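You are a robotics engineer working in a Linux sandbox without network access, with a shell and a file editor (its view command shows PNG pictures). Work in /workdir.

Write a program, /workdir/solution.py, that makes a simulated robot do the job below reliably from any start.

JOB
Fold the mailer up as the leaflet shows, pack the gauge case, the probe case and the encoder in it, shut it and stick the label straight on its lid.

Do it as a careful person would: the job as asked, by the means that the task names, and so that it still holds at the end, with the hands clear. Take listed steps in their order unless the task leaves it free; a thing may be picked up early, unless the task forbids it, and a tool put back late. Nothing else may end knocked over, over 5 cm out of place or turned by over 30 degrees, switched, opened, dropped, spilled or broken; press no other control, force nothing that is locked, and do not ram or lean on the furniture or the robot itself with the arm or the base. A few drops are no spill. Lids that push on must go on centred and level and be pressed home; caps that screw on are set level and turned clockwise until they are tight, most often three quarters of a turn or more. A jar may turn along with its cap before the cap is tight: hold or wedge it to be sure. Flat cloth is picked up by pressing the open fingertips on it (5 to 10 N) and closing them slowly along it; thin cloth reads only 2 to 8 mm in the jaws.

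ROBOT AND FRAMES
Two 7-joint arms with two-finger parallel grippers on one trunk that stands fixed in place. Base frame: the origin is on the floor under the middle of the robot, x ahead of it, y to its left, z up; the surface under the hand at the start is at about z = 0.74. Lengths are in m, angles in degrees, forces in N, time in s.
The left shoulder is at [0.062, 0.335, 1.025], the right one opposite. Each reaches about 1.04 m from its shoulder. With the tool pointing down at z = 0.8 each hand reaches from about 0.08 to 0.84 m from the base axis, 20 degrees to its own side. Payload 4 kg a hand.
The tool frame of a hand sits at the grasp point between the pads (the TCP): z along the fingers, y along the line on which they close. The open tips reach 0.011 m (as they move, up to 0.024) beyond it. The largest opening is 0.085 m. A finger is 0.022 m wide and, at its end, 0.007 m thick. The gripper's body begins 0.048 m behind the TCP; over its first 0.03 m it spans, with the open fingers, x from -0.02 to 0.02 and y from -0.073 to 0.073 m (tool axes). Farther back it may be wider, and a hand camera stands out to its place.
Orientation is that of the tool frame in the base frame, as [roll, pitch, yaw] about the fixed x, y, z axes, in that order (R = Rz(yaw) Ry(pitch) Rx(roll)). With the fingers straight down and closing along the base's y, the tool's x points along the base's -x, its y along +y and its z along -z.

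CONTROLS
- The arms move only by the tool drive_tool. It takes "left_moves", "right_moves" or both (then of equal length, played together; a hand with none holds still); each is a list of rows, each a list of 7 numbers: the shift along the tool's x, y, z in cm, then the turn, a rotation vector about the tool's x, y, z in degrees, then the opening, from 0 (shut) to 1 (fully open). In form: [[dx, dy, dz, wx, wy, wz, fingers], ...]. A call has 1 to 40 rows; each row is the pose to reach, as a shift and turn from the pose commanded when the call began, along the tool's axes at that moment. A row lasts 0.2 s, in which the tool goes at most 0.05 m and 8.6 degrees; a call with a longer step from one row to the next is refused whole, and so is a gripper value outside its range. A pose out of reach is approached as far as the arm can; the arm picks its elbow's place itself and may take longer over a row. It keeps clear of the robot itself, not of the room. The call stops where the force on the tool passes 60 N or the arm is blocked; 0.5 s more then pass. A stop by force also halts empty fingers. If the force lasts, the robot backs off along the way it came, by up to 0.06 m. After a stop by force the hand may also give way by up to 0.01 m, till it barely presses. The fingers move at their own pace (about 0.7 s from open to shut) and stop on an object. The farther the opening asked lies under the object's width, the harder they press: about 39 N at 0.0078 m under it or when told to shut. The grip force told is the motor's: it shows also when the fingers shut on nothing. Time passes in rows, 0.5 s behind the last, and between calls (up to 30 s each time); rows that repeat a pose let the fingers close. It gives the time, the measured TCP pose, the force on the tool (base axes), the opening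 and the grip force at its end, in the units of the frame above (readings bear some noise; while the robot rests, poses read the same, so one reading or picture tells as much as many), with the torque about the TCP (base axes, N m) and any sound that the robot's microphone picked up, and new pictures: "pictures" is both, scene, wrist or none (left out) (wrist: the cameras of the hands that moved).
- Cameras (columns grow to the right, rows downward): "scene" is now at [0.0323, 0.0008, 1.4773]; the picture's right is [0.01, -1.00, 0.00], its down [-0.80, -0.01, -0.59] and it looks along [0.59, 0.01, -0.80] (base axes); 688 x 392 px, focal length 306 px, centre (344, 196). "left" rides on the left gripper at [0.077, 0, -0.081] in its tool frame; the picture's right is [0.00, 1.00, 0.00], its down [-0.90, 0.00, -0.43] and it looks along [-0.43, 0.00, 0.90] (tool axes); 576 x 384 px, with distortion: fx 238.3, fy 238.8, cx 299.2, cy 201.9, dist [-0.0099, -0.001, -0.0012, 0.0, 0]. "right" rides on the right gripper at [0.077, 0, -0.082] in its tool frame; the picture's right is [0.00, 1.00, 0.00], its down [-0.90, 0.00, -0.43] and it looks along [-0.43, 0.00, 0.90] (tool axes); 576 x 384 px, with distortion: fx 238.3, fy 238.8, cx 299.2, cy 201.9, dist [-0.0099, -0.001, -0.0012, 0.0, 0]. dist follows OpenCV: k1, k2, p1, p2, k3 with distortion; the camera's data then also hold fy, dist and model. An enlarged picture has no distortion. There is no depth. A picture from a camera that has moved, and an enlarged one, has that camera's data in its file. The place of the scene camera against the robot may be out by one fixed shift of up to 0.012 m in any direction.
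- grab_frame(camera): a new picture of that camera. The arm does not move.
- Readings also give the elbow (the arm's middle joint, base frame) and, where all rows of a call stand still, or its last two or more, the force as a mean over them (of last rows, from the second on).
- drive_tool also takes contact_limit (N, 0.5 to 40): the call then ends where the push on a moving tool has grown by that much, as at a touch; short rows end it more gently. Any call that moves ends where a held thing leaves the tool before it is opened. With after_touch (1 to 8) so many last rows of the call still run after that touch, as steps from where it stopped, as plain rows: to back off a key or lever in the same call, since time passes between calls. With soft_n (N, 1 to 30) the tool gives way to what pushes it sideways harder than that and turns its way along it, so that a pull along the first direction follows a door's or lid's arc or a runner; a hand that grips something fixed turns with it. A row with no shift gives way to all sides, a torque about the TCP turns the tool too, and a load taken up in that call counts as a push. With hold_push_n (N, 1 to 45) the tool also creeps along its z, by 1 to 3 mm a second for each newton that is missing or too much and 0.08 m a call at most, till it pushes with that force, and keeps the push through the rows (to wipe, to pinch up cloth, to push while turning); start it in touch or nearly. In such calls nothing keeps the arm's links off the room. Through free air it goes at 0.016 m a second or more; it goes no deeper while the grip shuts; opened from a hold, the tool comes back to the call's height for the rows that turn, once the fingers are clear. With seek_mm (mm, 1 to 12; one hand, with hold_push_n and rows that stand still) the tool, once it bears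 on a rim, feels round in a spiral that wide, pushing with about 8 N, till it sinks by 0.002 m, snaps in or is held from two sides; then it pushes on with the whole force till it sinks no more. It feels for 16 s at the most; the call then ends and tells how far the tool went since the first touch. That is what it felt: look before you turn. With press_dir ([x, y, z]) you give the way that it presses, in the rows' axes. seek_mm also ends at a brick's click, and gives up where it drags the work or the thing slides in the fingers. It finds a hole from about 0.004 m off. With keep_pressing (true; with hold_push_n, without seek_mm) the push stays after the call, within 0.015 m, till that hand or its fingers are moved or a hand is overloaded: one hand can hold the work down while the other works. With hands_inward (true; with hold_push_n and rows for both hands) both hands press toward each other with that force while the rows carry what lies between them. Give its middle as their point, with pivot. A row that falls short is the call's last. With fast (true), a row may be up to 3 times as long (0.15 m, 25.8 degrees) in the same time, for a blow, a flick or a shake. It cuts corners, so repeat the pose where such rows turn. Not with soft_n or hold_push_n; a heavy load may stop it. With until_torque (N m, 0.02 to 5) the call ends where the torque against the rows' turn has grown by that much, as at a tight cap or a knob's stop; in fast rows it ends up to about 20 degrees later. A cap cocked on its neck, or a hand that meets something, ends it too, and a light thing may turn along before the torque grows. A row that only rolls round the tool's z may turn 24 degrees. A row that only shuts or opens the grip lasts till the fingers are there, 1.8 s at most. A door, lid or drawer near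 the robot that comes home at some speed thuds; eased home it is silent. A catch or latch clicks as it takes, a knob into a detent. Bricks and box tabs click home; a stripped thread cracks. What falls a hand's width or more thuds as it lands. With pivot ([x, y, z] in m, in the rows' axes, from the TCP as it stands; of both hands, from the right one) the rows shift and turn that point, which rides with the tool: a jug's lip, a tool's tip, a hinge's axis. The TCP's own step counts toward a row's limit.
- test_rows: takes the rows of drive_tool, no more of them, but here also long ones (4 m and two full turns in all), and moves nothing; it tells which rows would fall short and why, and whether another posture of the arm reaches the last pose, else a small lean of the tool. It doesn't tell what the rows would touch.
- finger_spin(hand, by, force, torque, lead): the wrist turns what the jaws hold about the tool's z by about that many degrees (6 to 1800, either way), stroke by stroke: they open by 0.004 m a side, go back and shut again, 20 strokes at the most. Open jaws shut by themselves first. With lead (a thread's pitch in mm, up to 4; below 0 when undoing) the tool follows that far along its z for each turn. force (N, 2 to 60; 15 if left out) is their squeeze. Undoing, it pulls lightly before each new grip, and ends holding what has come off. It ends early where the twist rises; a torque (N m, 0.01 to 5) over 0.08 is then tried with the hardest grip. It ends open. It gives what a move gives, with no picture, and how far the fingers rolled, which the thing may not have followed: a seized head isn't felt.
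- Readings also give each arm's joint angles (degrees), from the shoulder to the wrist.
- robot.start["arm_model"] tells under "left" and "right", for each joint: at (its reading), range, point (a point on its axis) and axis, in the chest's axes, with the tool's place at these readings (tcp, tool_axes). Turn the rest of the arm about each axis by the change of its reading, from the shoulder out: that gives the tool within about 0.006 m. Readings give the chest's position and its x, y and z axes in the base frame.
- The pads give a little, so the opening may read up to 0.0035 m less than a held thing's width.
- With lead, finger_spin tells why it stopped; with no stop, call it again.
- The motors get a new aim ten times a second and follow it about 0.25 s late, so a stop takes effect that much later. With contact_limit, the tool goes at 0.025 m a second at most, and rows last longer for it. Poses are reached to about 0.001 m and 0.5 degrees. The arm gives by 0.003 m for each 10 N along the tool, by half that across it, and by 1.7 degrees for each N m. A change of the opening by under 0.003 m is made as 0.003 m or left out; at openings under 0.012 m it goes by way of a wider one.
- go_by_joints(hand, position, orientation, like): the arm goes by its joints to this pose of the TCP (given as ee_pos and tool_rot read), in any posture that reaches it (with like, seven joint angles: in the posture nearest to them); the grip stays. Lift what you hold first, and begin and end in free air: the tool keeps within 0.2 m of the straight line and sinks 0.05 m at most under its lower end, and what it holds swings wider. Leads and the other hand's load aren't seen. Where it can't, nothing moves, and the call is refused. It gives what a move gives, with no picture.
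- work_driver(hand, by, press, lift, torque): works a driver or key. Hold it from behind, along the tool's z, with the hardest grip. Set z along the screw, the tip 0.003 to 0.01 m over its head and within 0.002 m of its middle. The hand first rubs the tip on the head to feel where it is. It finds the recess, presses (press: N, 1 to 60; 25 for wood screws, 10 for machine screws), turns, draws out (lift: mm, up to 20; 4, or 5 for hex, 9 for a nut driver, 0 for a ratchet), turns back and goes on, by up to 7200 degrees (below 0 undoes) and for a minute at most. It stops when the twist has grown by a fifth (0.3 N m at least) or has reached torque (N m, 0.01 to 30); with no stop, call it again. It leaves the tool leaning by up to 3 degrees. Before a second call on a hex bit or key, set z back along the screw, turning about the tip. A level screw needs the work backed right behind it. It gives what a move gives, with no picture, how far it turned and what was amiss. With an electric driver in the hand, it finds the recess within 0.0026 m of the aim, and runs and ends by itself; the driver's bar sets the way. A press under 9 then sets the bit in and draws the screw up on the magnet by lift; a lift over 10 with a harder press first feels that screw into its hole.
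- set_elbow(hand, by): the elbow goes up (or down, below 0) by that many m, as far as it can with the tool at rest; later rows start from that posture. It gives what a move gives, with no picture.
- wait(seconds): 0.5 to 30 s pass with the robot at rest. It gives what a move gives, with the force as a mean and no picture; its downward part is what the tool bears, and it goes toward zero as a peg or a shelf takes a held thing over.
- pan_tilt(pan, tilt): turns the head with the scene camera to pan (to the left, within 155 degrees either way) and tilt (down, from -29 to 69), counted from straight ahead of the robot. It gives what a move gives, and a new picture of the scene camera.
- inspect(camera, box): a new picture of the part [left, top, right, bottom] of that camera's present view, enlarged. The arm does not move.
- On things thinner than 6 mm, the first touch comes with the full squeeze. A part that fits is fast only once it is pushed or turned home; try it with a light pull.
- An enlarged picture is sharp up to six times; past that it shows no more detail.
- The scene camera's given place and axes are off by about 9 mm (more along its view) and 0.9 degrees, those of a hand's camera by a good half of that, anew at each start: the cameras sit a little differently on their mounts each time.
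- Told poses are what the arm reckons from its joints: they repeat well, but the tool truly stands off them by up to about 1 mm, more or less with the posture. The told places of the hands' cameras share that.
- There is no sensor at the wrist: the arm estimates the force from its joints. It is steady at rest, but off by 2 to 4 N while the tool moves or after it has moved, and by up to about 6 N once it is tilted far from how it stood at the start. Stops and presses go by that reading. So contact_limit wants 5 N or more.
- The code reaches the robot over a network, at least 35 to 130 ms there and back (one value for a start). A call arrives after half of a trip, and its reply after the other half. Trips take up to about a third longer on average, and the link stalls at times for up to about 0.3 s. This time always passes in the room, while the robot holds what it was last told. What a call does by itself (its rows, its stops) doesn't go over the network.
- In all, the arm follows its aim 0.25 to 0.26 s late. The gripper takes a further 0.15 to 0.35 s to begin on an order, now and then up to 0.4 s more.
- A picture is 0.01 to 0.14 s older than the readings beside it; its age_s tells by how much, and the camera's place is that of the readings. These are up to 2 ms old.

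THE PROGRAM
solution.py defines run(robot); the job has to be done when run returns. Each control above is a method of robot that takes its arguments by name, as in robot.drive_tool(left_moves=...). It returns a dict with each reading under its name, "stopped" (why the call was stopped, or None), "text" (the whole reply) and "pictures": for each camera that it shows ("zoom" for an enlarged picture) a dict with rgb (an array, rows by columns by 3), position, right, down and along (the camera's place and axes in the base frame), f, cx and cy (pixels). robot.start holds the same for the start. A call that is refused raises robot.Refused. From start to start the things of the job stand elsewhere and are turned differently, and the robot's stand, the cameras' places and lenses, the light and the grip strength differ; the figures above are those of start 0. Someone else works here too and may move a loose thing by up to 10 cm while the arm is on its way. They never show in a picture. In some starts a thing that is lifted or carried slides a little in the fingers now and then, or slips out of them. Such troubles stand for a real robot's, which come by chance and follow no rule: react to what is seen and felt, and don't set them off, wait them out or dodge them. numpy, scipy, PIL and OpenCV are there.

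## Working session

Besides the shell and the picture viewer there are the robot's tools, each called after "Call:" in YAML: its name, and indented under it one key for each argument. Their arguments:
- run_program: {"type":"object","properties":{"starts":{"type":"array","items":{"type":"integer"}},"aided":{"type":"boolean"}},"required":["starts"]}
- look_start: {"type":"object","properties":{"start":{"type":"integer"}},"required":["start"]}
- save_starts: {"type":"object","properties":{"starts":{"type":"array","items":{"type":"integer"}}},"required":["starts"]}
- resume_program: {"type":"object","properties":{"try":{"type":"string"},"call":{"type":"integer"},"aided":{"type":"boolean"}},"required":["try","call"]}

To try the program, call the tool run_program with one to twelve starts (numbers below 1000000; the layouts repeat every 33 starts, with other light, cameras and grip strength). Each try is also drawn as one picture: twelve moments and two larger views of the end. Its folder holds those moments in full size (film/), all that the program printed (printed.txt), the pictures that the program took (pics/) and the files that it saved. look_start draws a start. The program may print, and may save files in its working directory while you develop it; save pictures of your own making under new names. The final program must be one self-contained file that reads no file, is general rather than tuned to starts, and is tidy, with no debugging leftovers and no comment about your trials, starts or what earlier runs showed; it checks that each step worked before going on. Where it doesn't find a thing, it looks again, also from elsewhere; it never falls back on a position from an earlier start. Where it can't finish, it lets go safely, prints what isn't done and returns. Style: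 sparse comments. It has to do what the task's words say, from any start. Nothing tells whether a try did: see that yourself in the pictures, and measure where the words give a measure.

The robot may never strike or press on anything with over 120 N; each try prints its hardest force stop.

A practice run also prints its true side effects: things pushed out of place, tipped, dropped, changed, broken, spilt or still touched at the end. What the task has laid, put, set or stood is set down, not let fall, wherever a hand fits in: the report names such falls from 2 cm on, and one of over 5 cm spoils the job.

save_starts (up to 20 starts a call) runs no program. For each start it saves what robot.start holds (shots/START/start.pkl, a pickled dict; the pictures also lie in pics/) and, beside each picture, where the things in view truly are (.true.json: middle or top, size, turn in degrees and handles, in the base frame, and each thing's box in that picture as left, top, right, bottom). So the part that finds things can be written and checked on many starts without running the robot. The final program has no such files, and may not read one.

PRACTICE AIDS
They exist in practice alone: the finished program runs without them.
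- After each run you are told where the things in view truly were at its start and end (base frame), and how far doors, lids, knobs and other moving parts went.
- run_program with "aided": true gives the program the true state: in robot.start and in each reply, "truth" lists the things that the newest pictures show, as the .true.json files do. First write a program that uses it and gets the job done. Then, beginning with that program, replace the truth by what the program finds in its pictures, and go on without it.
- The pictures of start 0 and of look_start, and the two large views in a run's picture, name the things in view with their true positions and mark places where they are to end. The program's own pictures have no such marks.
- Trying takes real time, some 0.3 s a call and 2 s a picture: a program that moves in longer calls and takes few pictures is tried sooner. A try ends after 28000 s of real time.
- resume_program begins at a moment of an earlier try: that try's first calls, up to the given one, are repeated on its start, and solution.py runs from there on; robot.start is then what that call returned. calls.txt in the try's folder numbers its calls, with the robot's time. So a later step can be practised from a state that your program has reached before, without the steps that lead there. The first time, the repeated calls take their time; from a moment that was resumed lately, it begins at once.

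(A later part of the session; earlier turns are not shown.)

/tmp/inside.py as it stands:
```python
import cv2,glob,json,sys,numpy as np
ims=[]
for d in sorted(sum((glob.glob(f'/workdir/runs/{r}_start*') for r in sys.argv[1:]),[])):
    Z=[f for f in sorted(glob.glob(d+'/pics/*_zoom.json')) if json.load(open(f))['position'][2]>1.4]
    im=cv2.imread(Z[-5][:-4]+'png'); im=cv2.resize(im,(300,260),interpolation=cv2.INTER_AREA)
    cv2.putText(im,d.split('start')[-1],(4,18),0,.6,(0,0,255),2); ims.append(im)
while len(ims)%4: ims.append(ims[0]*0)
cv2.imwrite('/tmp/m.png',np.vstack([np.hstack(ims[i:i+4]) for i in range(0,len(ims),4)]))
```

Call:
run_program:
  starts: [221,222,223,224,225,226,227,228,229,230,231]

```text
start 221: the program ran to its end; ended at 1006 s after 434 calls; force stops 0; side effects: none; picture: runs/084_start221/film.png
truly, at the start (base frame, m): mailer middle [0.56, -0.033, 0.741], turned -92.0 degrees; gauge case middle [0.51, 0.298, 0.748], turned -99.0 degrees; mailer inside top [0.564, -0.033, 0.743], turned -92.0 degrees; probe case middle [0.723, 0.348, 0.748], turned 97.0 degrees; encoder middle [0.618, 0.445, 0.748], turned -15.0 degrees; label middle [0.768, -0.375, 0.815], turned -51.0 degrees; mailer front wall middle [0.456, -0.029, 0.741], turned to 0.0 degrees (shut 90.0, open 0.0); mailer right front ear middle [0.453, -0.164, 0.741], turned to -0.0 degrees (shut 90.0, open 0.0); mailer left inner wall middle [0.567, 0.194, 0.741], turned to 0.0 degrees (shut 90.0, open 0.0); mailer left wall top middle [0.566, 0.154, 0.741], turned to 0.0 degrees (shut 90.0, open 0.0); mailer right outer wall middle [0.555, -0.179, 0.741], turned to 0.0 degrees (shut 90.0, open 0.0); mailer left front ear middle [0.462, 0.106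, 0.741], turned to -0.0 degrees (shut 90.0, open 0.0); mailer right wall top middle [0.554, -0.22, 0.741], turned to 0.0 degrees (shut 90.0, open 0.0); mailer left outer wall middle [0.565, 0.113, 0.741], turned to 0.0 degrees (shut 90.0, open 0.0); mailer right inner wall middle [0.553, -0.26, 0.741], turned to 0.0 degrees (shut 90.0, open 0.0); mailer back wall middle [0.664, -0.036, 0.741], turned to -0.0 degrees (shut 90.0, open 0.0)
truly, at the end (base frame, m): label middle [0.501, 0.015, 0.816], turned -91.0 degrees; mailer left wall top middle [0.51, 0.141, 0.817], turned to 89.6 degrees (shut 90.0, open 0.0); mailer left inner wall middle [0.51, 0.138, 0.78], turned to 89.8 degrees (shut 90.0, open 0.0); mailer right wall top middle [0.505, -0.069, 0.816], turned to 90.9 degrees (shut 90.0, open 0.0); mailer right outer wall middle [0.504, -0.072, 0.779], turned to 89.6 degrees (shut 90.0, open 0.0); mailer lid middle [0.508, 0.036, 0.814], turned to 91.1 degrees (shut 90.0, open 0.0); mailer right inner wall middle [0.505, -0.065, 0.779], turned to 88.5 degrees (shut 90.0, open 0.0)
truly, parts that move: mailer front wall turns from 90 (shut) to 0 (open) degrees: 0 at the start, -0.5 to 161.5 on the way, 89.4 at the end; mailer right front ear turns from 90 (shut) to 0 (open) degrees: -0 at the start, -77.9 to 167.8 on the way, 89.6 at the end; mailer left inner wall turns from 90 (shut) to 0 (open) degrees: 0 at the start, 0 to 123.1 on the way, 89.8 at the end; mailer left wall top turns from 90 (shut) to 0 (open) degrees: 0 at the start, 0 to 92.6 on the way, 89.6 at the end; mailer right outer wall turns from 90 (shut) to 0 (open) degrees: 0 at the start, 0 to 90.3 on the way, 89.6 at the end; mailer left front ear turns from 90 (shut) to 0 (open) degrees: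 -0 at the start, -77.9 to 167.2 on the way, 89.6 at the end; mailer right wall top turns from 90 (shut) to 0 (open) degrees: 0 at the start, 0 to 93.8 on the way, 90.9 at the end; mailer left outer wall turns from 90 (shut) to 0 (open) degrees: 0 at the start, 0 to 90.4 on the way, 89.6 at the end
The mailer is folded, packed, shut and labelled.

start 222: the program ran to its end; ended at 1021 s after 451 calls; force stops 0; side effects: none; picture: runs/084_start222/film.png
truly, at the start (base frame, m): mailer middle [0.526, 0.107, 0.741], turned -61.0 degrees; gauge case middle [0.537, 0.553, 0.748], turned 28.0 degrees; mailer inside top [0.53, 0.109, 0.743], turned -61.0 degrees; probe case middle [0.413, 0.487, 0.748], turned -127.0 degrees; encoder middle [0.557, 0.397, 0.748], turned 43.0 degrees; label middle [0.594, -0.327, 0.815], turned -72.0 degrees; mailer front wall middle [0.435, 0.057, 0.741], turned to 0.0 degrees (shut 90.0, open 0.0); mailer right front ear middle [0.5, -0.061, 0.741], turned to -0.0 degrees (shut 90.0, open 0.0); mailer left front ear middle [0.371, 0.177, 0.741], turned to -0.0 degrees (shut 90.0, open 0.0); mailer left inner wall middle [0.418, 0.306, 0.741], turned to 0.0 degrees (shut 90.0, open 0.0); mailer left wall top middle [0.437, 0.271, 0.741], turned to 0.0 degrees (shut 90.0, open 0.0); mailer right outer wall middle [0.596, -0.021, 0.741], turned to -0.0 degrees (shut 90.0, open 0.0); mailer left back ear middle [0.552, 0.275, 0.741], turned to 0.0 degrees (shut 90.0, open 0.0); mailer left outer wall middle [0.456, 0.235, 0.741], turned to -0.0 degrees (shut 90.0, open 0.0); mailer left lid wing middle [0.648, 0.316, 0.741], turned to 0.0 degrees (shut 90.0, open 0.0); mailer right wall top middle [0.615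, -0.057, 0.741], turned to 0.0 degrees (shut 90.0, open 0.0)
truly, at the end (base frame, m): label middle [0.446, 0.05, 0.816], turned -89.0 degrees; mailer left wall top middle [0.449, 0.178, 0.817], turned to 89.4 degrees (shut 90.0, open 0.0); mailer left outer wall middle [0.449, 0.182, 0.779], turned to 89.6 degrees (shut 90.0, open 0.0); mailer left inner wall middle [0.449, 0.175, 0.78], turned to 90.0 degrees (shut 90.0, open 0.0); label feeder middle [0.625, -0.317, 0.777], turned -72.0 degrees; mailer lid middle [0.45, 0.073, 0.814], turned to 91.0 degrees (shut 90.0, open 0.0); mailer front wall middle [0.383, 0.072, 0.779], turned to 89.3 degrees (shut 90.0, open 0.0); mailer tuck flap middle [0.386, 0.072, 0.778], turned to 88.6 degrees (shut 90.0, open 0.0); mailer right wall top middle [0.452, -0.032, 0.817], turned to 90.1 degrees (shut 90.0, open 0.0); mailer back wall middle [0.516, 0.074, 0.779], turned to 91.0 degrees (shut 90.0, open 0.0)
truly, parts that move: mailer front wall turns from 90 (shut) to 0 (open) degrees: 0 at the start, -0.6 to 161.6 on the way, 89.3 at the end; mailer right front ear turns from 90 (shut) to 0 (open) degrees: -0 at the start, -78.2 to 170 on the way, 89.6 at the end; mailer left front ear turns from 90 (shut) to 0 (open) degrees: -0 at the start, -78.2 to 168.3 on the way, 89.6 at the end; mailer left inner wall turns from 90 (shut) to 0 (open) degrees: 0 at the start, -0.1 to 123.8 on the way, 90 at the end; mailer left wall top turns from 90 (shut) to 0 (open) degrees: 0 at the start, 0 to 91.9 on the way, 89.4 at the end; mailer right outer wall turns from 90 (shut) to 0 (open) degrees: -0 at the start, -0 to 90.3 on the way, 89.6 at the end; mailer left back ear turns from 90 (shut) to 0 (open) degrees: 0 at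 the start, -78.8 to 169.9 on the way, 89.6 at the end; mailer left outer wall turns from 90 (shut) to 0 (open) degrees: -0 at the start, -0 to 90.4 on the way, 89.6 at the end
The mailer is folded, packed, shut and labelled.

start 223: the program ran to its end; ended at 1004 s after 425 calls; force stops 0; side effects: none; picture: runs/084_start223/film.png
truly, at the start (base frame, m): mailer middle [0.419, 0.034, 0.741], turned -93.0 degrees; gauge case middle [0.54, 0.445, 0.748], turned -125.0 degrees; mailer inside top [0.423, 0.034, 0.743], turned -93.0 degrees; probe case middle [0.59, 0.287, 0.748], turned -57.0 degrees; encoder middle [0.396, 0.383, 0.748], turned -167.0 degrees; label middle [0.678, -0.322, 0.815], turned -112.0 degrees; mailer right outer wall middle [0.412, -0.112, 0.741], turned to -0.0 degrees (shut 90.0, open 0.0); mailer right back ear middle [0.515, -0.106, 0.741], turned to 0.0 degrees (shut 90.0, open 0.0); mailer right wall top middle [0.41, -0.153, 0.741], turned to 0.0 degrees (shut 90.0, open 0.0); mailer back wall middle [0.523, 0.029, 0.741], turned to -0.0 degrees (shut 90.0, open 0.0); mailer right inner wall middle [0.408, -0.193, 0.741], turned to 0.0 degrees (shut 90.0, open 0.0); mailer right front ear middle [0.31, -0.096, 0.741], turned to -0.0 degrees (shut 90.0, open 0.0); mailer right lid wing middle [0.62, -0.101, 0.741], turned to 0.0 degrees (shut 90.0, open 0.0); mailer front wall middle [0.315, 0.039, 0.741], turned to 0.0 degrees (shut 90.0, open 0.0); mailer lid middle [0.625, 0.025, 0.741], turned to -0.0 degrees (shut 90.0, open 0.0); mailer left inner wall middle [0.429, 0.261, 0.741], turned to 0.0 degrees (shut 90.0, open 0.0)
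truly, at the end (base frame, m): label middle [0.398, 0.015, 0.816], turned -91.0 degrees; mailer left wall top middle [0.405, 0.14, 0.816], turned to 90.6 degrees (shut 90.0, open 0.0); mailer left inner wall middle [0.405, 0.136, 0.779], turned to 88.9 degrees (shut 90.0, open 0.0); mailer right wall top middle [0.4, -0.07, 0.817], turned to 89.9 degrees (shut 90.0, open 0.0); mailer right outer wall middle [0.399, -0.074, 0.779], turned to 89.6 degrees (shut 90.0, open 0.0); mailer lid middle [0.402, 0.035, 0.814], turned to 91.0 degrees (shut 90.0, open 0.0); mailer right lid wing middle [0.4, -0.061, 0.786], turned to 92.2 degrees (shut 90.0, open 0.0); mailer right inner wall middle [0.4, -0.067, 0.78], turned to 89.5 degrees (shut 90.0, open 0.0); label feeder middle [0.709, -0.334, 0.777], turned -112.0 degrees
truly, parts that move: mailer right outer wall turns from 90 (shut) to 0 (open) degrees: -0 at the start, -0 to 90.3 on the way, 89.6 at the end; mailer right back ear turns from 90 (shut) to 0 (open) degrees: 0 at the start, -78.8 to 165.4 on the way, 89.6 at the end; mailer right wall top turns from 90 (shut) to 0 (open) degrees: 0 at the start, 0 to 92.7 on the way, 89.9 at the end; mailer back wall turns from 90 (shut) to 0 (open) degrees: -0 at the start, -0 to 162 on the way, 91 at the end; mailer right inner wall turns from 90 (shut) to 0 (open) degrees: 0 at the start, -0.1 to 122.6 on the way, 89.5 at the end; mailer right front ear turns from 90 (shut) to 0 (open) degrees: -0 at the start, -78.2 to 169.2 on the way, 89.6 at the end; mailer right lid wing turns from 90 (shut) to 0 (open) degrees: 0 at the start, 0 to 172 on the way, 92.2 at the end; mailer front wall turns from 90 (shut) to 0 (open) degrees: 0 at the start, -0.8 to 161.6 on the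 way, 89.3 at the end
The mailer is folded, packed, shut and labelled.

start 224: the program ran to its end; ended at 1039 s after 450 calls; force stops 0; side effects: none; picture: runs/084_start224/film.png
truly, at the start (base frame, m): mailer middle [0.528, -0.026, 0.741], turned -60.0 degrees; gauge case middle [0.62, 0.348, 0.748], turned -56.0 degrees; mailer inside top [0.532, -0.024, 0.743], turned -60.0 degrees; probe case middle [0.738, 0.285, 0.748], turned -44.0 degrees; encoder middle [0.892, 0.35, 0.748], turned -66.0 degrees; label middle [0.519, -0.357, 0.815], turned -113.0 degrees; mailer right front ear middle [0.506, -0.194, 0.741], turned to -0.0 degrees (shut 90.0, open 0.0); mailer right outer wall middle [0.601, -0.153, 0.741], turned to 0.0 degrees (shut 90.0, open 0.0); mailer right wall top middle [0.621, -0.188, 0.741], turned to 0.0 degrees (shut 90.0, open 0.0); mailer front wall middle [0.438, -0.078, 0.741], turned to 0.0 degrees (shut 90.0, open 0.0); mailer right inner wall middle [0.641, -0.223, 0.741], turned to 0.0 degrees (shut 90.0, open 0.0); label feeder middle [0.549, -0.37, 0.777], turned -113.0 degrees; mailer right back ear middle [0.684, -0.092, 0.741], turned to 0.0 degrees (shut 90.0, open 0.0); mailer back wall middle [0.619, 0.026, 0.741], turned to -0.0 degrees (shut 90.0, open 0.0); mailer left inner wall middle [0.415, 0.171, 0.741], turned to 0.0 degrees (shut 90.0, open 0.0); mailer left wall top middle [0.435, 0.136, 0.741], turned to 0.0 degrees (shut 90.0, open 0.0)
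truly, at the end (base frame, m): label middle [0.463, 0.053, 0.816], turned -91.0 degrees; mailer left wall top middle [0.465, 0.18, 0.817], turned to 89.5 degrees (shut 90.0, open 0.0); label feeder middle [0.549, -0.37, 0.777], turned -113.0 degrees; mailer left outer wall middle [0.465, 0.183, 0.779], turned to 89.6 degrees (shut 90.0, open 0.0); mailer left inner wall middle [0.465, 0.176, 0.78], turned to 90.0 degrees (shut 90.0, open 0.0); mailer lid middle [0.464, 0.075, 0.814], turned to 91.1 degrees (shut 90.0, open 0.0); mailer front wall middle [0.396, 0.076, 0.779], turned to 89.4 degrees (shut 90.0, open 0.0); mailer tuck flap middle [0.399, 0.076, 0.778], turned to 88.5 degrees (shut 90.0, open 0.0); mailer right wall top middle [0.461, -0.03, 0.817], turned to 88.7 degrees (shut 90.0, open 0.0); mailer back wall middle [0.529, 0.073, 0.779], turned to 90.9 degrees (shut 90.0, open 0.0)
truly, parts that move: mailer right front ear turns from 90 (shut) to 0 (open) degrees: -0 at the start, -78.7 to 166.5 on the way, 89.6 at the end; mailer right outer wall turns from 90 (shut) to 0 (open) degrees: 0 at the start, 0 to 90.4 on the way, 89.6 at the end; mailer right wall top turns from 90 (shut) to 0 (open) degrees: 0 at the start, 0 to 92.1 on the way, 88.7 at the end; mailer front wall turns from 90 (shut) to 0 (open) degrees: 0 at the start, -1.1 to 161.7 on the way, 89.4 at the end; mailer right inner wall turns from 90 (shut) to 0 (open) degrees: 0 at the start, -0.1 to 122.5 on the way, 90.7 at the end; mailer right back ear turns from 90 (shut) to 0 (open) degrees: 0 at the start, -78.8 to 166.8 on the way, 89.6 at the end; mailer back wall turns from 90 (shut) to 0 (open) degrees: -0 at the start, -0 to 161.9 on the way, 90.9 at the end; mailer left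 inner wall turns from 90 (shut) to 0 (open) degrees: 0 at the start, -0.1 to 125.4 on the way, 90 at the end
The mailer is folded, packed, shut and labelled.

start 225: the program ran to its end; ended at 988 s after 424 calls; force stops 0; side effects: none; picture: runs/084_start225/film.png
truly, at the start (base frame, m): mailer middle [0.504, 0.092, 0.741], turned -63.0 degrees; gauge case middle [0.487, 0.428, 0.748], turned 165.0 degrees; mailer inside top [0.508, 0.093, 0.743], turned -63.0 degrees; probe case middle [0.68, 0.437, 0.748], turned -93.0 degrees; encoder middle [0.87, 0.326, 0.748], turned -20.0 degrees; label middle [0.766, -0.232, 0.815], turned -54.0 degrees; mailer front wall middle [0.411, 0.045, 0.741], turned to 0.0 degrees (shut 90.0, open 0.0); mailer right front ear middle [0.473, -0.075, 0.741], turned to -0.0 degrees (shut 90.0, open 0.0); mailer left inner wall middle [0.402, 0.295, 0.741], turned to 0.0 degrees (shut 90.0, open 0.0); mailer right outer wall middle [0.57, -0.039, 0.741], turned to -0.0 degrees (shut 90.0, open 0.0); mailer left front ear middle [0.352, 0.166, 0.741], turned to -0.0 degrees (shut 90.0, open 0.0); mailer left wall top middle [0.42, 0.259, 0.741], turned to 0.0 degrees (shut 90.0, open 0.0); mailer right wall top middle [0.588, -0.075, 0.741], turned to 0.0 degrees (shut 90.0, open 0.0); mailer left back ear middle [0.535, 0.258, 0.741], turned to 0.0 degrees (shut 90.0, open 0.0); mailer right inner wall middle [0.606, -0.111, 0.741], turned to 0.0 degrees (shut 90.0, open 0.0); mailer left outer wall middle [0.439, 0.222, 0.741], turned to -0.0 degrees (shut 90.0, open 0.0)
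truly, at the end (base frame, m): label middle [0.467, 0.027, 0.816], turned -92.0 degrees; mailer left wall top middle [0.472, 0.155, 0.817], turned to 88.9 degrees (shut 90.0, open 0.0); mailer left inner wall middle [0.472, 0.151, 0.78], turned to 90.5 degrees (shut 90.0, open 0.0); mailer right wall top middle [0.468, -0.055, 0.817], turned to 88.4 degrees (shut 90.0, open 0.0); mailer lid middle [0.47, 0.05, 0.814], turned to 91.1 degrees (shut 90.0, open 0.0); mailer right outer wall middle [0.467, -0.059, 0.779], turned to 89.6 degrees (shut 90.0, open 0.0); mailer front wall middle [0.403, 0.051, 0.779], turned to 89.4 degrees (shut 90.0, open 0.0); mailer tuck flap middle [0.406, 0.051, 0.778], turned to 88.6 degrees (shut 90.0, open 0.0); mailer right inner wall middle [0.468, -0.051, 0.78], turned to 91.1 degrees (shut 90.0, open 0.0)
truly, parts that move: mailer front wall turns from 90 (shut) to 0 (open) degrees: 0 at the start, 0 to 161.6 on the way, 89.4 at the end; mailer right front ear turns from 90 (shut) to 0 (open) degrees: -0 at the start, -77.9 to 170 on the way, 89.6 at the end; mailer left inner wall turns from 90 (shut) to 0 (open) degrees: 0 at the start, -0.1 to 123.5 on the way, 90.5 at the end; mailer right outer wall turns from 90 (shut) to 0 (open) degrees: -0 at the start, -0 to 90.3 on the way, 89.6 at the end; mailer left front ear turns from 90 (shut) to 0 (open) degrees: -0 at the start, -77.9 to 172 on the way, 89.6 at the end; mailer left wall top turns from 90 (shut) to 0 (open) degrees: 0 at the start, 0 to 91.9 on the way, 88.9 at the end; mailer right wall top turns from 90 (shut) to 0 (open) degrees: 0 at the start, 0 to 91.4 on the way, 88.4 at the end; mailer left back ear turns from 90 (shut) to 0 (open) degrees: 0 at the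 start, -78.8 to 167 on the way, 89.6 at the end
The mailer is folded, packed, shut and labelled.

start 226: the program ran to its end; ended at 1141 s after 513 calls; force stops 0; side effects: none; picture: runs/084_start226/film.png
truly, at the start (base frame, m): mailer middle [0.62, -0.027, 0.741], turned 78.0 degrees; gauge case middle [0.546, 0.297, 0.748], turned -80.0 degrees; mailer inside top [0.616, -0.026, 0.743], turned 78.0 degrees; probe case middle [0.825, 0.29, 0.748], turned -44.0 degrees; encoder middle [0.527, 0.427, 0.748], turned -89.0 degrees; label middle [0.604, -0.428, 0.815], turned -115.0 degrees; mailer left back ear middle [0.491, -0.138, 0.741], turned to 0.0 degrees (shut 90.0, open 0.0); mailer left outer wall middle [0.59, -0.17, 0.741], turned to 0.0 degrees (shut 90.0, open 0.0); mailer left wall top middle [0.581, -0.21, 0.741], turned to 0.0 degrees (shut 90.0, open 0.0); mailer left inner wall middle [0.573, -0.249, 0.741], turned to 0.0 degrees (shut 90.0, open 0.0); mailer left lid wing middle [0.391, -0.107, 0.741], turned to 0.0 degrees (shut 90.0, open 0.0); mailer back wall middle [0.518, -0.006, 0.741], turned to -0.0 degrees (shut 90.0, open 0.0); mailer left front ear middle [0.693, -0.18, 0.741], turned to -0.0 degrees (shut 90.0, open 0.0); mailer lid middle [0.418, 0.015, 0.741], turned to -0.0 degrees (shut 90.0, open 0.0); mailer front wall middle [0.721, -0.048, 0.741], turned to 0.0 degrees (shut 90.0, open 0.0); mailer right lid wing middle [0.443, 0.138, 0.741], turned to 0.0 degrees (shut 90.0, open 0.0)
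truly, at the end (base frame, m): label middle [0.502, 0.008, 0.816], turned -90.0 degrees; mailer left wall top middle [0.503, 0.137, 0.817], turned to 89.9 degrees (shut 90.0, open 0.0); mailer left outer wall middle [0.503, 0.14, 0.779], turned to 89.6 degrees (shut 90.0, open 0.0); label feeder middle [0.634, -0.442, 0.777], turned -115.0 degrees; mailer left inner wall middle [0.503, 0.133, 0.78], turned to 89.6 degrees (shut 90.0, open 0.0); mailer right wall top middle [0.505, -0.073, 0.817], turned to 88.7 degrees (shut 90.0, open 0.0); mailer right outer wall middle [0.505, -0.077, 0.779], turned to 89.6 degrees (shut 90.0, open 0.0); mailer right lid wing middle [0.506, -0.065, 0.786], turned to 90.6 degrees (shut 90.0, open 0.0); mailer right inner wall middle [0.505, -0.069, 0.78], turned to 90.7 degrees (shut 90.0, open 0.0); mailer lid middle [0.504, 0.032, 0.814], turned to 91.0 degrees (shut 90.0, open 0.0)
truly, parts that move: mailer left back ear turns from 90 (shut) to 0 (open) degrees: 0 at the start, -78.8 to 170.2 on the way, 89.6 at the end; mailer left outer wall turns from 90 (shut) to 0 (open) degrees: 0 at the start, 0 to 90.3 on the way, 89.6 at the end; mailer left wall top turns from 90 (shut) to 0 (open) degrees: 0 at the start, 0 to 92.3 on the way, 89.9 at the end; mailer left inner wall turns from 90 (shut) to 0 (open) degrees: 0 at the start, -0.1 to 123.1 on the way, 89.6 at the end; mailer left lid wing turns from 90 (shut) to 0 (open) degrees: 0 at the start, 0 to 172 on the way, 92.5 at the end; mailer back wall turns from 90 (shut) to 0 (open) degrees: -0 at the start, -0 to 162.1 on the way, 91 at the end; mailer left front ear turns from 90 (shut) to 0 (open) degrees: -0 at the start, -78.6 to 170.4 on the way, 89.6 at the end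; mailer lid turns from 90 (shut) to 0 (open) degrees: -0 at the start, -66.3 to 91.1 on the way, 91 at the end
The mailer is folded, packed, shut and labelled.

start 227: the program ran to its end; ended at 1099 s after 487 calls; force stops 0; side effects: none; picture: runs/084_start227/film.png
truly, at the start (base frame, m): mailer middle [0.475, 0.061, 0.741], turned -105.0 degrees; gauge case middle [0.663, 0.496, 0.748], turned 167.0 degrees; mailer inside top [0.479, 0.06, 0.743], turned -105.0 degrees; probe case middle [0.694, 0.24, 0.748], turned 103.0 degrees; encoder middle [0.623, 0.419, 0.748], turned -11.0 degrees; label middle [0.533, -0.357, 0.815], turned -52.0 degrees; mailer right wall top middle [0.428, -0.12, 0.741], turned to 0.0 degrees (shut 90.0, open 0.0); mailer right outer wall middle [0.438, -0.08, 0.741], turned to -0.0 degrees (shut 90.0, open 0.0); mailer right inner wall middle [0.417, -0.159, 0.741], turned to 0.0 degrees (shut 90.0, open 0.0); mailer right back ear middle [0.54, -0.096, 0.741], turned to 0.0 degrees (shut 90.0, open 0.0); mailer right front ear middle [0.342, -0.043, 0.741], turned to -0.0 degrees (shut 90.0, open 0.0); mailer left inner wall middle [0.534, 0.28, 0.741], turned to 0.0 degrees (shut 90.0, open 0.0); mailer left wall top middle [0.523, 0.241, 0.741], turned to 0.0 degrees (shut 90.0, open 0.0); mailer back wall middle [0.576, 0.034, 0.741], turned to -0.0 degrees (shut 90.0, open 0.0); mailer right lid wing middle [0.643, -0.113, 0.741], turned to 0.0 degrees (shut 90.0, open 0.0); label feeder middle [0.559, -0.337, 0.777], turned -52.0 degrees
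truly, at the end (base frame, m): label middle [0.429, 0.058, 0.816], turned -92.0 degrees; mailer left wall top middle [0.435, 0.185, 0.817], turned to 90.2 degrees (shut 90.0, open 0.0); label feeder middle [0.559, -0.337, 0.777], turned -52.0 degrees; mailer left inner wall middle [0.435, 0.181, 0.779], turned to 89.2 degrees (shut 90.0, open 0.0); mailer lid middle [0.433, 0.08, 0.814], turned to 91.1 degrees (shut 90.0, open 0.0); mailer front wall middle [0.366, 0.081, 0.779], turned to 89.4 degrees (shut 90.0, open 0.0); mailer tuck flap middle [0.369, 0.081, 0.778], turned to 88.5 degrees (shut 90.0, open 0.0); mailer back wall middle [0.499, 0.078, 0.779], turned to 90.9 degrees (shut 90.0, open 0.0); mailer right wall top middle [0.43, -0.025, 0.817], turned to 88.7 degrees (shut 90.0, open 0.0)
truly, parts that move: mailer right wall top turns from 90 (shut) to 0 (open) degrees: 0 at the start, 0 to 91.6 on the way, 88.7 at the end; mailer right outer wall turns from 90 (shut) to 0 (open) degrees: -0 at the start, -0 to 90.3 on the way, 89.6 at the end; mailer right inner wall turns from 90 (shut) to 0 (open) degrees: 0 at the start, 0 to 123.6 on the way, 90.7 at the end; mailer right back ear turns from 90 (shut) to 0 (open) degrees: 0 at the start, -78.9 to 166.8 on the way, 89.6 at the end; mailer right front ear turns from 90 (shut) to 0 (open) degrees: -0 at the start, -77.3 to 167.5 on the way, 89.6 at the end; mailer left inner wall turns from 90 (shut) to 0 (open) degrees: 0 at the start, -0.1 to 123.4 on the way, 89.2 at the end; mailer left wall top turns from 90 (shut) to 0 (open) degrees: 0 at the start, 0 to 93 on the way, 90.2 at the end; mailer back wall turns from 90 (shut) to 0 (open) degrees: -0 at the start, -0 to 161.8 on the way, 90.9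 at the end
The mailer is folded, packed, shut and labelled.

start 228: the program ran to its end; ended at 1095 s after 468 calls; force stops 0; side effects: none; picture: runs/084_start228/film.png
truly, at the start (base frame, m): mailer middle [0.579, 0.041, 0.741], turned 162.0 degrees; gauge case middle [0.513, 0.537, 0.748], turned 14.0 degrees; mailer inside top [0.578, 0.037, 0.743], turned 162.0 degrees; probe case middle [0.412, 0.416, 0.748], turned -118.0 degrees; encoder middle [0.66, 0.401, 0.748], turned 157.0 degrees; label middle [0.509, -0.384, 0.815], turned -85.0 degrees; mailer lid middle [0.515, -0.155, 0.741], turned to 0.0 degrees (shut 90.0, open 0.0); mailer back wall middle [0.547, -0.058, 0.741], turned to -0.0 degrees (shut 90.0, open 0.0); mailer left lid wing middle [0.634, -0.195, 0.741], turned to 0.0 degrees (shut 90.0, open 0.0); mailer right lid wing middle [0.395, -0.116, 0.741], turned to 0.0 degrees (shut 90.0, open 0.0); mailer left back ear middle [0.676, -0.099, 0.741], turned to 0.0 degrees (shut 90.0, open 0.0); mailer right back ear middle [0.419, -0.014, 0.741], turned to 0.0 degrees (shut 90.0, open 0.0); mailer tuck flap middle [0.484, -0.249, 0.741], turned to -0.0 degrees (shut 90.0, open 0.0); mailer left outer wall middle [0.718, -0.005, 0.741], turned to 0.0 degrees (shut 90.0, open 0.0); mailer right outer wall middle [0.441, 0.087, 0.741], turned to -0.0 degrees (shut 90.0, open 0.0); label feeder middle [0.542, -0.382, 0.777], turned -85.0 degrees
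truly, at the end (base frame, m): label middle [0.441, 0.02, 0.816], turned -89.0 degrees; label feeder middle [0.542, -0.382, 0.777], turned -85.0 degrees; mailer left wall top middle [0.445, 0.147, 0.817], turned to 90.1 degrees (shut 90.0, open 0.0); mailer left inner wall middle [0.445, 0.144, 0.78], turned to 89.4 degrees (shut 90.0, open 0.0); mailer right wall top middle [0.447, -0.063, 0.816], turned to 91.4 degrees (shut 90.0, open 0.0); mailer lid middle [0.446, 0.042, 0.814], turned to 91.1 degrees (shut 90.0, open 0.0); mailer right outer wall middle [0.447, -0.066, 0.779], turned to 89.6 degrees (shut 90.0, open 0.0); mailer right inner wall middle [0.447, -0.059, 0.779], turned to 88.1 degrees (shut 90.0, open 0.0)
truly, parts that move: mailer lid turns from 90 (shut) to 0 (open) degrees: 0 at the start, -66.5 to 91.1 on the way, 91.1 at the end; mailer back wall turns from 90 (shut) to 0 (open) degrees: -0 at the start, -0 to 162 on the way, 91 at the end; mailer left lid wing turns from 90 (shut) to 0 (open) degrees: 0 at the start, -0.5 to 172 on the way, 93.1 at the end; mailer right lid wing turns from 90 (shut) to 0 (open) degrees: 0 at the start, -0.1 to 172 on the way, 93 at the end; mailer left back ear turns from 90 (shut) to 0 (open) degrees: 0 at the start, -78.8 to 169.5 on the way, 89.6 at the end; mailer right back ear turns from 90 (shut) to 0 (open) degrees: 0 at the start, -78.8 to 165.7 on the way, 89.6 at the end; mailer tuck flap turns from 90 (shut) to 0 (open) degrees: -0 at the start, -0 to 140.9 on the way, 88.6 at the end; mailer left outer wall turns from 90 (shut) to 0 (open) degrees: 0 at the start, 0 to 90.4 on the way, 89.6 at the end
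The mailer is folded, packed, shut and labelled.

start 229: the program ran to its end; ended at 920 s after 418 calls; force stops 0; side effects: none; picture: runs/084_start229/film.png
truly, at the start (base frame, m): mailer middle [0.464, 0.039, 0.741], turned -65.0 degrees; gauge case middle [0.593, 0.473, 0.748], turned 115.0 degrees; mailer inside top [0.468, 0.041, 0.743], turned -65.0 degrees; probe case middle [0.488, 0.355, 0.748], turned -16.0 degrees; encoder middle [0.671, 0.345, 0.748], turned -23.0 degrees; label middle [0.66, -0.355, 0.815], turned -121.0 degrees; mailer front wall middle [0.37, -0.005, 0.741], turned to 0.0 degrees (shut 90.0, open 0.0); mailer right front ear middle [0.429, -0.127, 0.741], turned to -0.0 degrees (shut 90.0, open 0.0); mailer left back ear middle [0.5, 0.205, 0.741], turned to 0.0 degrees (shut 90.0, open 0.0); mailer left lid wing middle [0.599, 0.241, 0.741], turned to 0.0 degrees (shut 90.0, open 0.0); mailer left inner wall middle [0.368, 0.245, 0.741], turned to 0.0 degrees (shut 90.0, open 0.0); mailer left front ear middle [0.314, 0.118, 0.741], turned to -0.0 degrees (shut 90.0, open 0.0); mailer right outer wall middle [0.526, -0.093, 0.741], turned to 0.0 degrees (shut 90.0, open 0.0); mailer left wall top middle [0.385, 0.209, 0.741], turned to 0.0 degrees (shut 90.0, open 0.0); mailer right wall top middle [0.544, -0.13, 0.741], turned to 0.0 degrees (shut 90.0, open 0.0); mailer left outer wall middle [0.402, 0.171, 0.741], turned to 0.0 degrees (shut 90.0, open 0.0)
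truly, at the end (base frame, m): label middle [0.442, 0.015, 0.816], turned -88.0 degrees; mailer left wall top middle [0.437, 0.139, 0.817], turned to 89.6 degrees (shut 90.0, open 0.0); mailer left outer wall middle [0.436, 0.142, 0.779], turned to 89.6 degrees (shut 90.0, open 0.0); mailer left inner wall middle [0.437, 0.135, 0.78], turned to 89.8 degrees (shut 90.0, open 0.0); mailer right wall top middle [0.446, -0.071, 0.817], turned to 88.7 degrees (shut 90.0, open 0.0); label feeder middle [0.688, -0.371, 0.777], turned -121.0 degrees; mailer right outer wall middle [0.446, -0.074, 0.779], turned to 89.6 degrees (shut 90.0, open 0.0); mailer lid middle [0.442, 0.034, 0.814], turned to 91.3 degrees (shut 90.0, open 0.0); mailer right inner wall middle [0.446, -0.067, 0.78], turned to 90.8 degrees (shut 90.0, open 0.0)
truly, parts that move: mailer front wall turns from 90 (shut) to 0 (open) degrees: 0 at the start, -0.1 to 161.5 on the way, 89.4 at the end; mailer right front ear turns from 90 (shut) to 0 (open) degrees: -0 at the start, -77.7 to 167.8 on the way, 89.6 at the end; mailer left back ear turns from 90 (shut) to 0 (open) degrees: 0 at the start, -78.8 to 167.7 on the way, 89.6 at the end; mailer left lid wing turns from 90 (shut) to 0 (open) degrees: 0 at the start, 0 to 172 on the way, 91 at the end; mailer left inner wall turns from 90 (shut) to 0 (open) degrees: 0 at the start, -0.1 to 123.4 on the way, 89.8 at the end; mailer left front ear turns from 90 (shut) to 0 (open) degrees: -0 at the start, -77.7 to 172 on the way, 89.6 at the end; mailer right outer wall turns from 90 (shut) to 0 (open) degrees: 0 at the start, 0 to 90.3 on the way, 89.6 at the end; mailer left wall top turns from 90 (shut) to 0 (open) degrees: 0 at the start, 0 to 92.9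 on the way, 89.6 at the end
The mailer is folded, packed, shut and labelled.

start 230: the program ran to its end; ended at 1044 s after 451 calls; force stops 0; side effects: none; picture: runs/084_start230/film.png
truly, at the start (base frame, m): mailer middle [0.581, 0.046, 0.741], turned -114.0 degrees; gauge case middle [0.717, 0.373, 0.748], turned 18.0 degrees; mailer inside top [0.585, 0.045, 0.743], turned -114.0 degrees; probe case middle [0.863, 0.303, 0.748], turned -125.0 degrees; encoder middle [0.576, 0.333, 0.748], turned -179.0 degrees; label middle [0.557, -0.311, 0.815], turned -76.0 degrees; mailer right inner wall middle [0.487, -0.161, 0.741], turned to 0.0 degrees (shut 90.0, open 0.0); mailer right wall top middle [0.504, -0.124, 0.741], turned to 0.0 degrees (shut 90.0, open 0.0); mailer right outer wall middle [0.521, -0.087, 0.741], turned to 0.0 degrees (shut 90.0, open 0.0); label feeder middle [0.589, -0.302, 0.777], turned -76.0 degrees; mailer right back ear middle [0.619, -0.119, 0.741], turned to 0.0 degrees (shut 90.0, open 0.0); mailer right front ear middle [0.432, -0.034, 0.741], turned to -0.0 degrees (shut 90.0, open 0.0); mailer left front ear middle [0.543, 0.212, 0.741], turned to -0.0 degrees (shut 90.0, open 0.0); mailer right lid wing middle [0.718, -0.153, 0.741], turned to 0.0 degrees (shut 90.0, open 0.0); mailer back wall middle [0.676, 0.003, 0.741], turned to -0.0 degrees (shut 90.0, open 0.0); mailer front wall middle [0.487, 0.089, 0.741], turned to 0.0 degrees (shut 90.0, open 0.0)
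truly, at the end (base frame, m): label middle [0.461, 0.075, 0.816], turned -91.0 degrees; mailer left wall top middle [0.467, 0.2, 0.816], turned to 90.9 degrees (shut 90.0, open 0.0); mailer left inner wall middle [0.466, 0.196, 0.779], turned to 88.6 degrees (shut 90.0, open 0.0); label feeder middle [0.589, -0.302, 0.777], turned -76.0 degrees; mailer lid middle [0.464, 0.094, 0.814], turned to 91.0 degrees (shut 90.0, open 0.0); mailer front wall middle [0.397, 0.096, 0.779], turned to 89.3 degrees (shut 90.0, open 0.0); mailer tuck flap middle [0.4, 0.096, 0.778], turned to 88.6 degrees (shut 90.0, open 0.0); mailer back wall middle [0.53, 0.093, 0.779], turned to 91.0 degrees (shut 90.0, open 0.0)
truly, parts that move: mailer right inner wall turns from 90 (shut) to 0 (open) degrees: 0 at the start, -0.1 to 122.7 on the way, 89.8 at the end; mailer right wall top turns from 90 (shut) to 0 (open) degrees: 0 at the start, 0 to 92.1 on the way, 89.6 at the end; mailer right outer wall turns from 90 (shut) to 0 (open) degrees: 0 at the start, 0 to 90.3 on the way, 89.6 at the end; mailer right back ear turns from 90 (shut) to 0 (open) degrees: 0 at the start, -78.9 to 168 on the way, 89.6 at the end; mailer right front ear turns from 90 (shut) to 0 (open) degrees: -0 at the start, -78.5 to 168.1 on the way, 89.6 at the end; mailer left front ear turns from 90 (shut) to 0 (open) degrees: -0 at the start, -78.5 to 168.7 on the way, 89.6 at the end; mailer right lid wing turns from 90 (shut) to 0 (open) degrees: 0 at the start, 0 to 172 on the way, 91.5 at the end; mailer back wall turns from 90 (shut) to 0 (open) degrees: -0 at the start, -0 to 162.1 on the way, 91 at the end
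The mailer is folded, packed, shut and labelled.

start 231: the program ran to its end; ended at 1053 s after 459 calls; force stops 0; side effects: none; picture: runs/084_start231/film.png
truly, at the start (base frame, m): mailer middle [0.544, 0.034, 0.741], turned -117.0 degrees; gauge case middle [0.462, 0.451, 0.748], turned -179.0 degrees; mailer inside top [0.548, 0.032, 0.743], turned -117.0 degrees; probe case middle [0.443, 0.256, 0.748], turned 62.0 degrees; encoder middle [0.748, 0.432, 0.748], turned 147.0 degrees; label middle [0.566, -0.411, 0.815], turned -100.0 degrees; mailer right front ear middle [0.392, -0.04, 0.741], turned to -0.0 degrees (shut 90.0, open 0.0); mailer right outer wall middle [0.478, -0.096, 0.741], turned to -0.0 degrees (shut 90.0, open 0.0); mailer right wall top middle [0.46, -0.133, 0.741], turned to 0.0 degrees (shut 90.0, open 0.0); mailer front wall middle [0.452, 0.081, 0.741], turned to 0.0 degrees (shut 90.0, open 0.0); mailer right inner wall middle [0.442, -0.168, 0.741], turned to 0.0 degrees (shut 90.0, open 0.0); mailer left front ear middle [0.514, 0.201, 0.741], turned to -0.0 degrees (shut 90.0, open 0.0); mailer right back ear middle [0.575, -0.133, 0.741], turned to 0.0 degrees (shut 90.0, open 0.0); mailer left wall top middle [0.629, 0.201, 0.741], turned to 0.0 degrees (shut 90.0, open 0.0); mailer left outer wall middle [0.61, 0.164, 0.741], turned to -0.0 degrees (shut 90.0, open 0.0); mailer left inner wall middle [0.647, 0.237, 0.741], turned to 0.0 degrees (shut 90.0, open 0.0)
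truly, at the end (base frame, m): label middle [0.499, 0.015, 0.816], turned -91.0 degrees; mailer left wall top middle [0.504, 0.139, 0.817], turned to 89.0 degrees (shut 90.0, open 0.0); label feeder middle [0.599, -0.417, 0.777], turned -100.0 degrees; mailer left outer wall middle [0.504, 0.142, 0.779], turned to 89.6 degrees (shut 90.0, open 0.0); mailer left inner wall middle [0.504, 0.135, 0.78], turned to 90.4 degrees (shut 90.0, open 0.0); mailer right wall top middle [0.501, -0.072, 0.817], turned to 88.9 degrees (shut 90.0, open 0.0); mailer right outer wall middle [0.501, -0.075, 0.779], turned to 89.6 degrees (shut 90.0, open 0.0); mailer right lid wing middle [0.502, -0.062, 0.786], turned to 91.9 degrees (shut 90.0, open 0.0); mailer right inner wall middle [0.501, -0.068, 0.78], turned to 90.6 degrees (shut 90.0, open 0.0); mailer lid middle [0.503, 0.034, 0.814], turned to 91.1 degrees (shut 90.0, open 0.0)
truly, parts that move: mailer right front ear turns from 90 (shut) to 0 (open) degrees: -0 at the start, -78.5 to 168.4 on the way, 89.6 at the end; mailer right outer wall turns from 90 (shut) to 0 (open) degrees: -0 at the start, -0 to 90.3 on the way, 89.6 at the end; mailer right wall top turns from 90 (shut) to 0 (open) degrees: 0 at the start, 0 to 91.7 on the way, 88.9 at the end; mailer front wall turns from 90 (shut) to 0 (open) degrees: 0 at the start, -0.7 to 161.7 on the way, 89.4 at the end; mailer right inner wall turns from 90 (shut) to 0 (open) degrees: 0 at the start, 0 to 122 on the way, 90.6 at the end; mailer left front ear turns from 90 (shut) to 0 (open) degrees: -0 at the start, -78.5 to 172 on the way, 89.6 at the end; mailer right back ear turns from 90 (shut) to 0 (open) degrees: 0 at the start, -78.9 to 166 on the way, 89.6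 at the end; mailer left wall top turns from 90 (shut) to 0 (open) degrees: 0 at the start, 0 to 91.8 on the way, 89 at the end
The mailer is folded, packed, shut and labelled.
```

```bash
cd /workdir; python3 /tmp/inside.py 084; for s in 221 222 223 224 225 226 227 228 229 230 231; do echo "$s: $(cat runs/084_start$s/printed.txt | tr '\n' '|')"; done
```

```text
221: The mailer is folded, packed, shut and labelled.|
222: The mailer is folded, packed, shut and labelled.|
223: The mailer is folded, packed, shut and labelled.|
224: The mailer is folded, packed, shut and labelled.|
225: The mailer is folded, packed, shut and labelled.|
226: The mailer is folded, packed, shut and labelled.|
227: The mailer is folded, packed, shut and labelled.|
228: The mailer is folded, packed, shut and labelled.|
229: The mailer is folded, packed, shut and labelled.|
230: The mailer is folded, packed, shut and labelled.|
231: The mailer is folded, packed, shut and labelled.|
```

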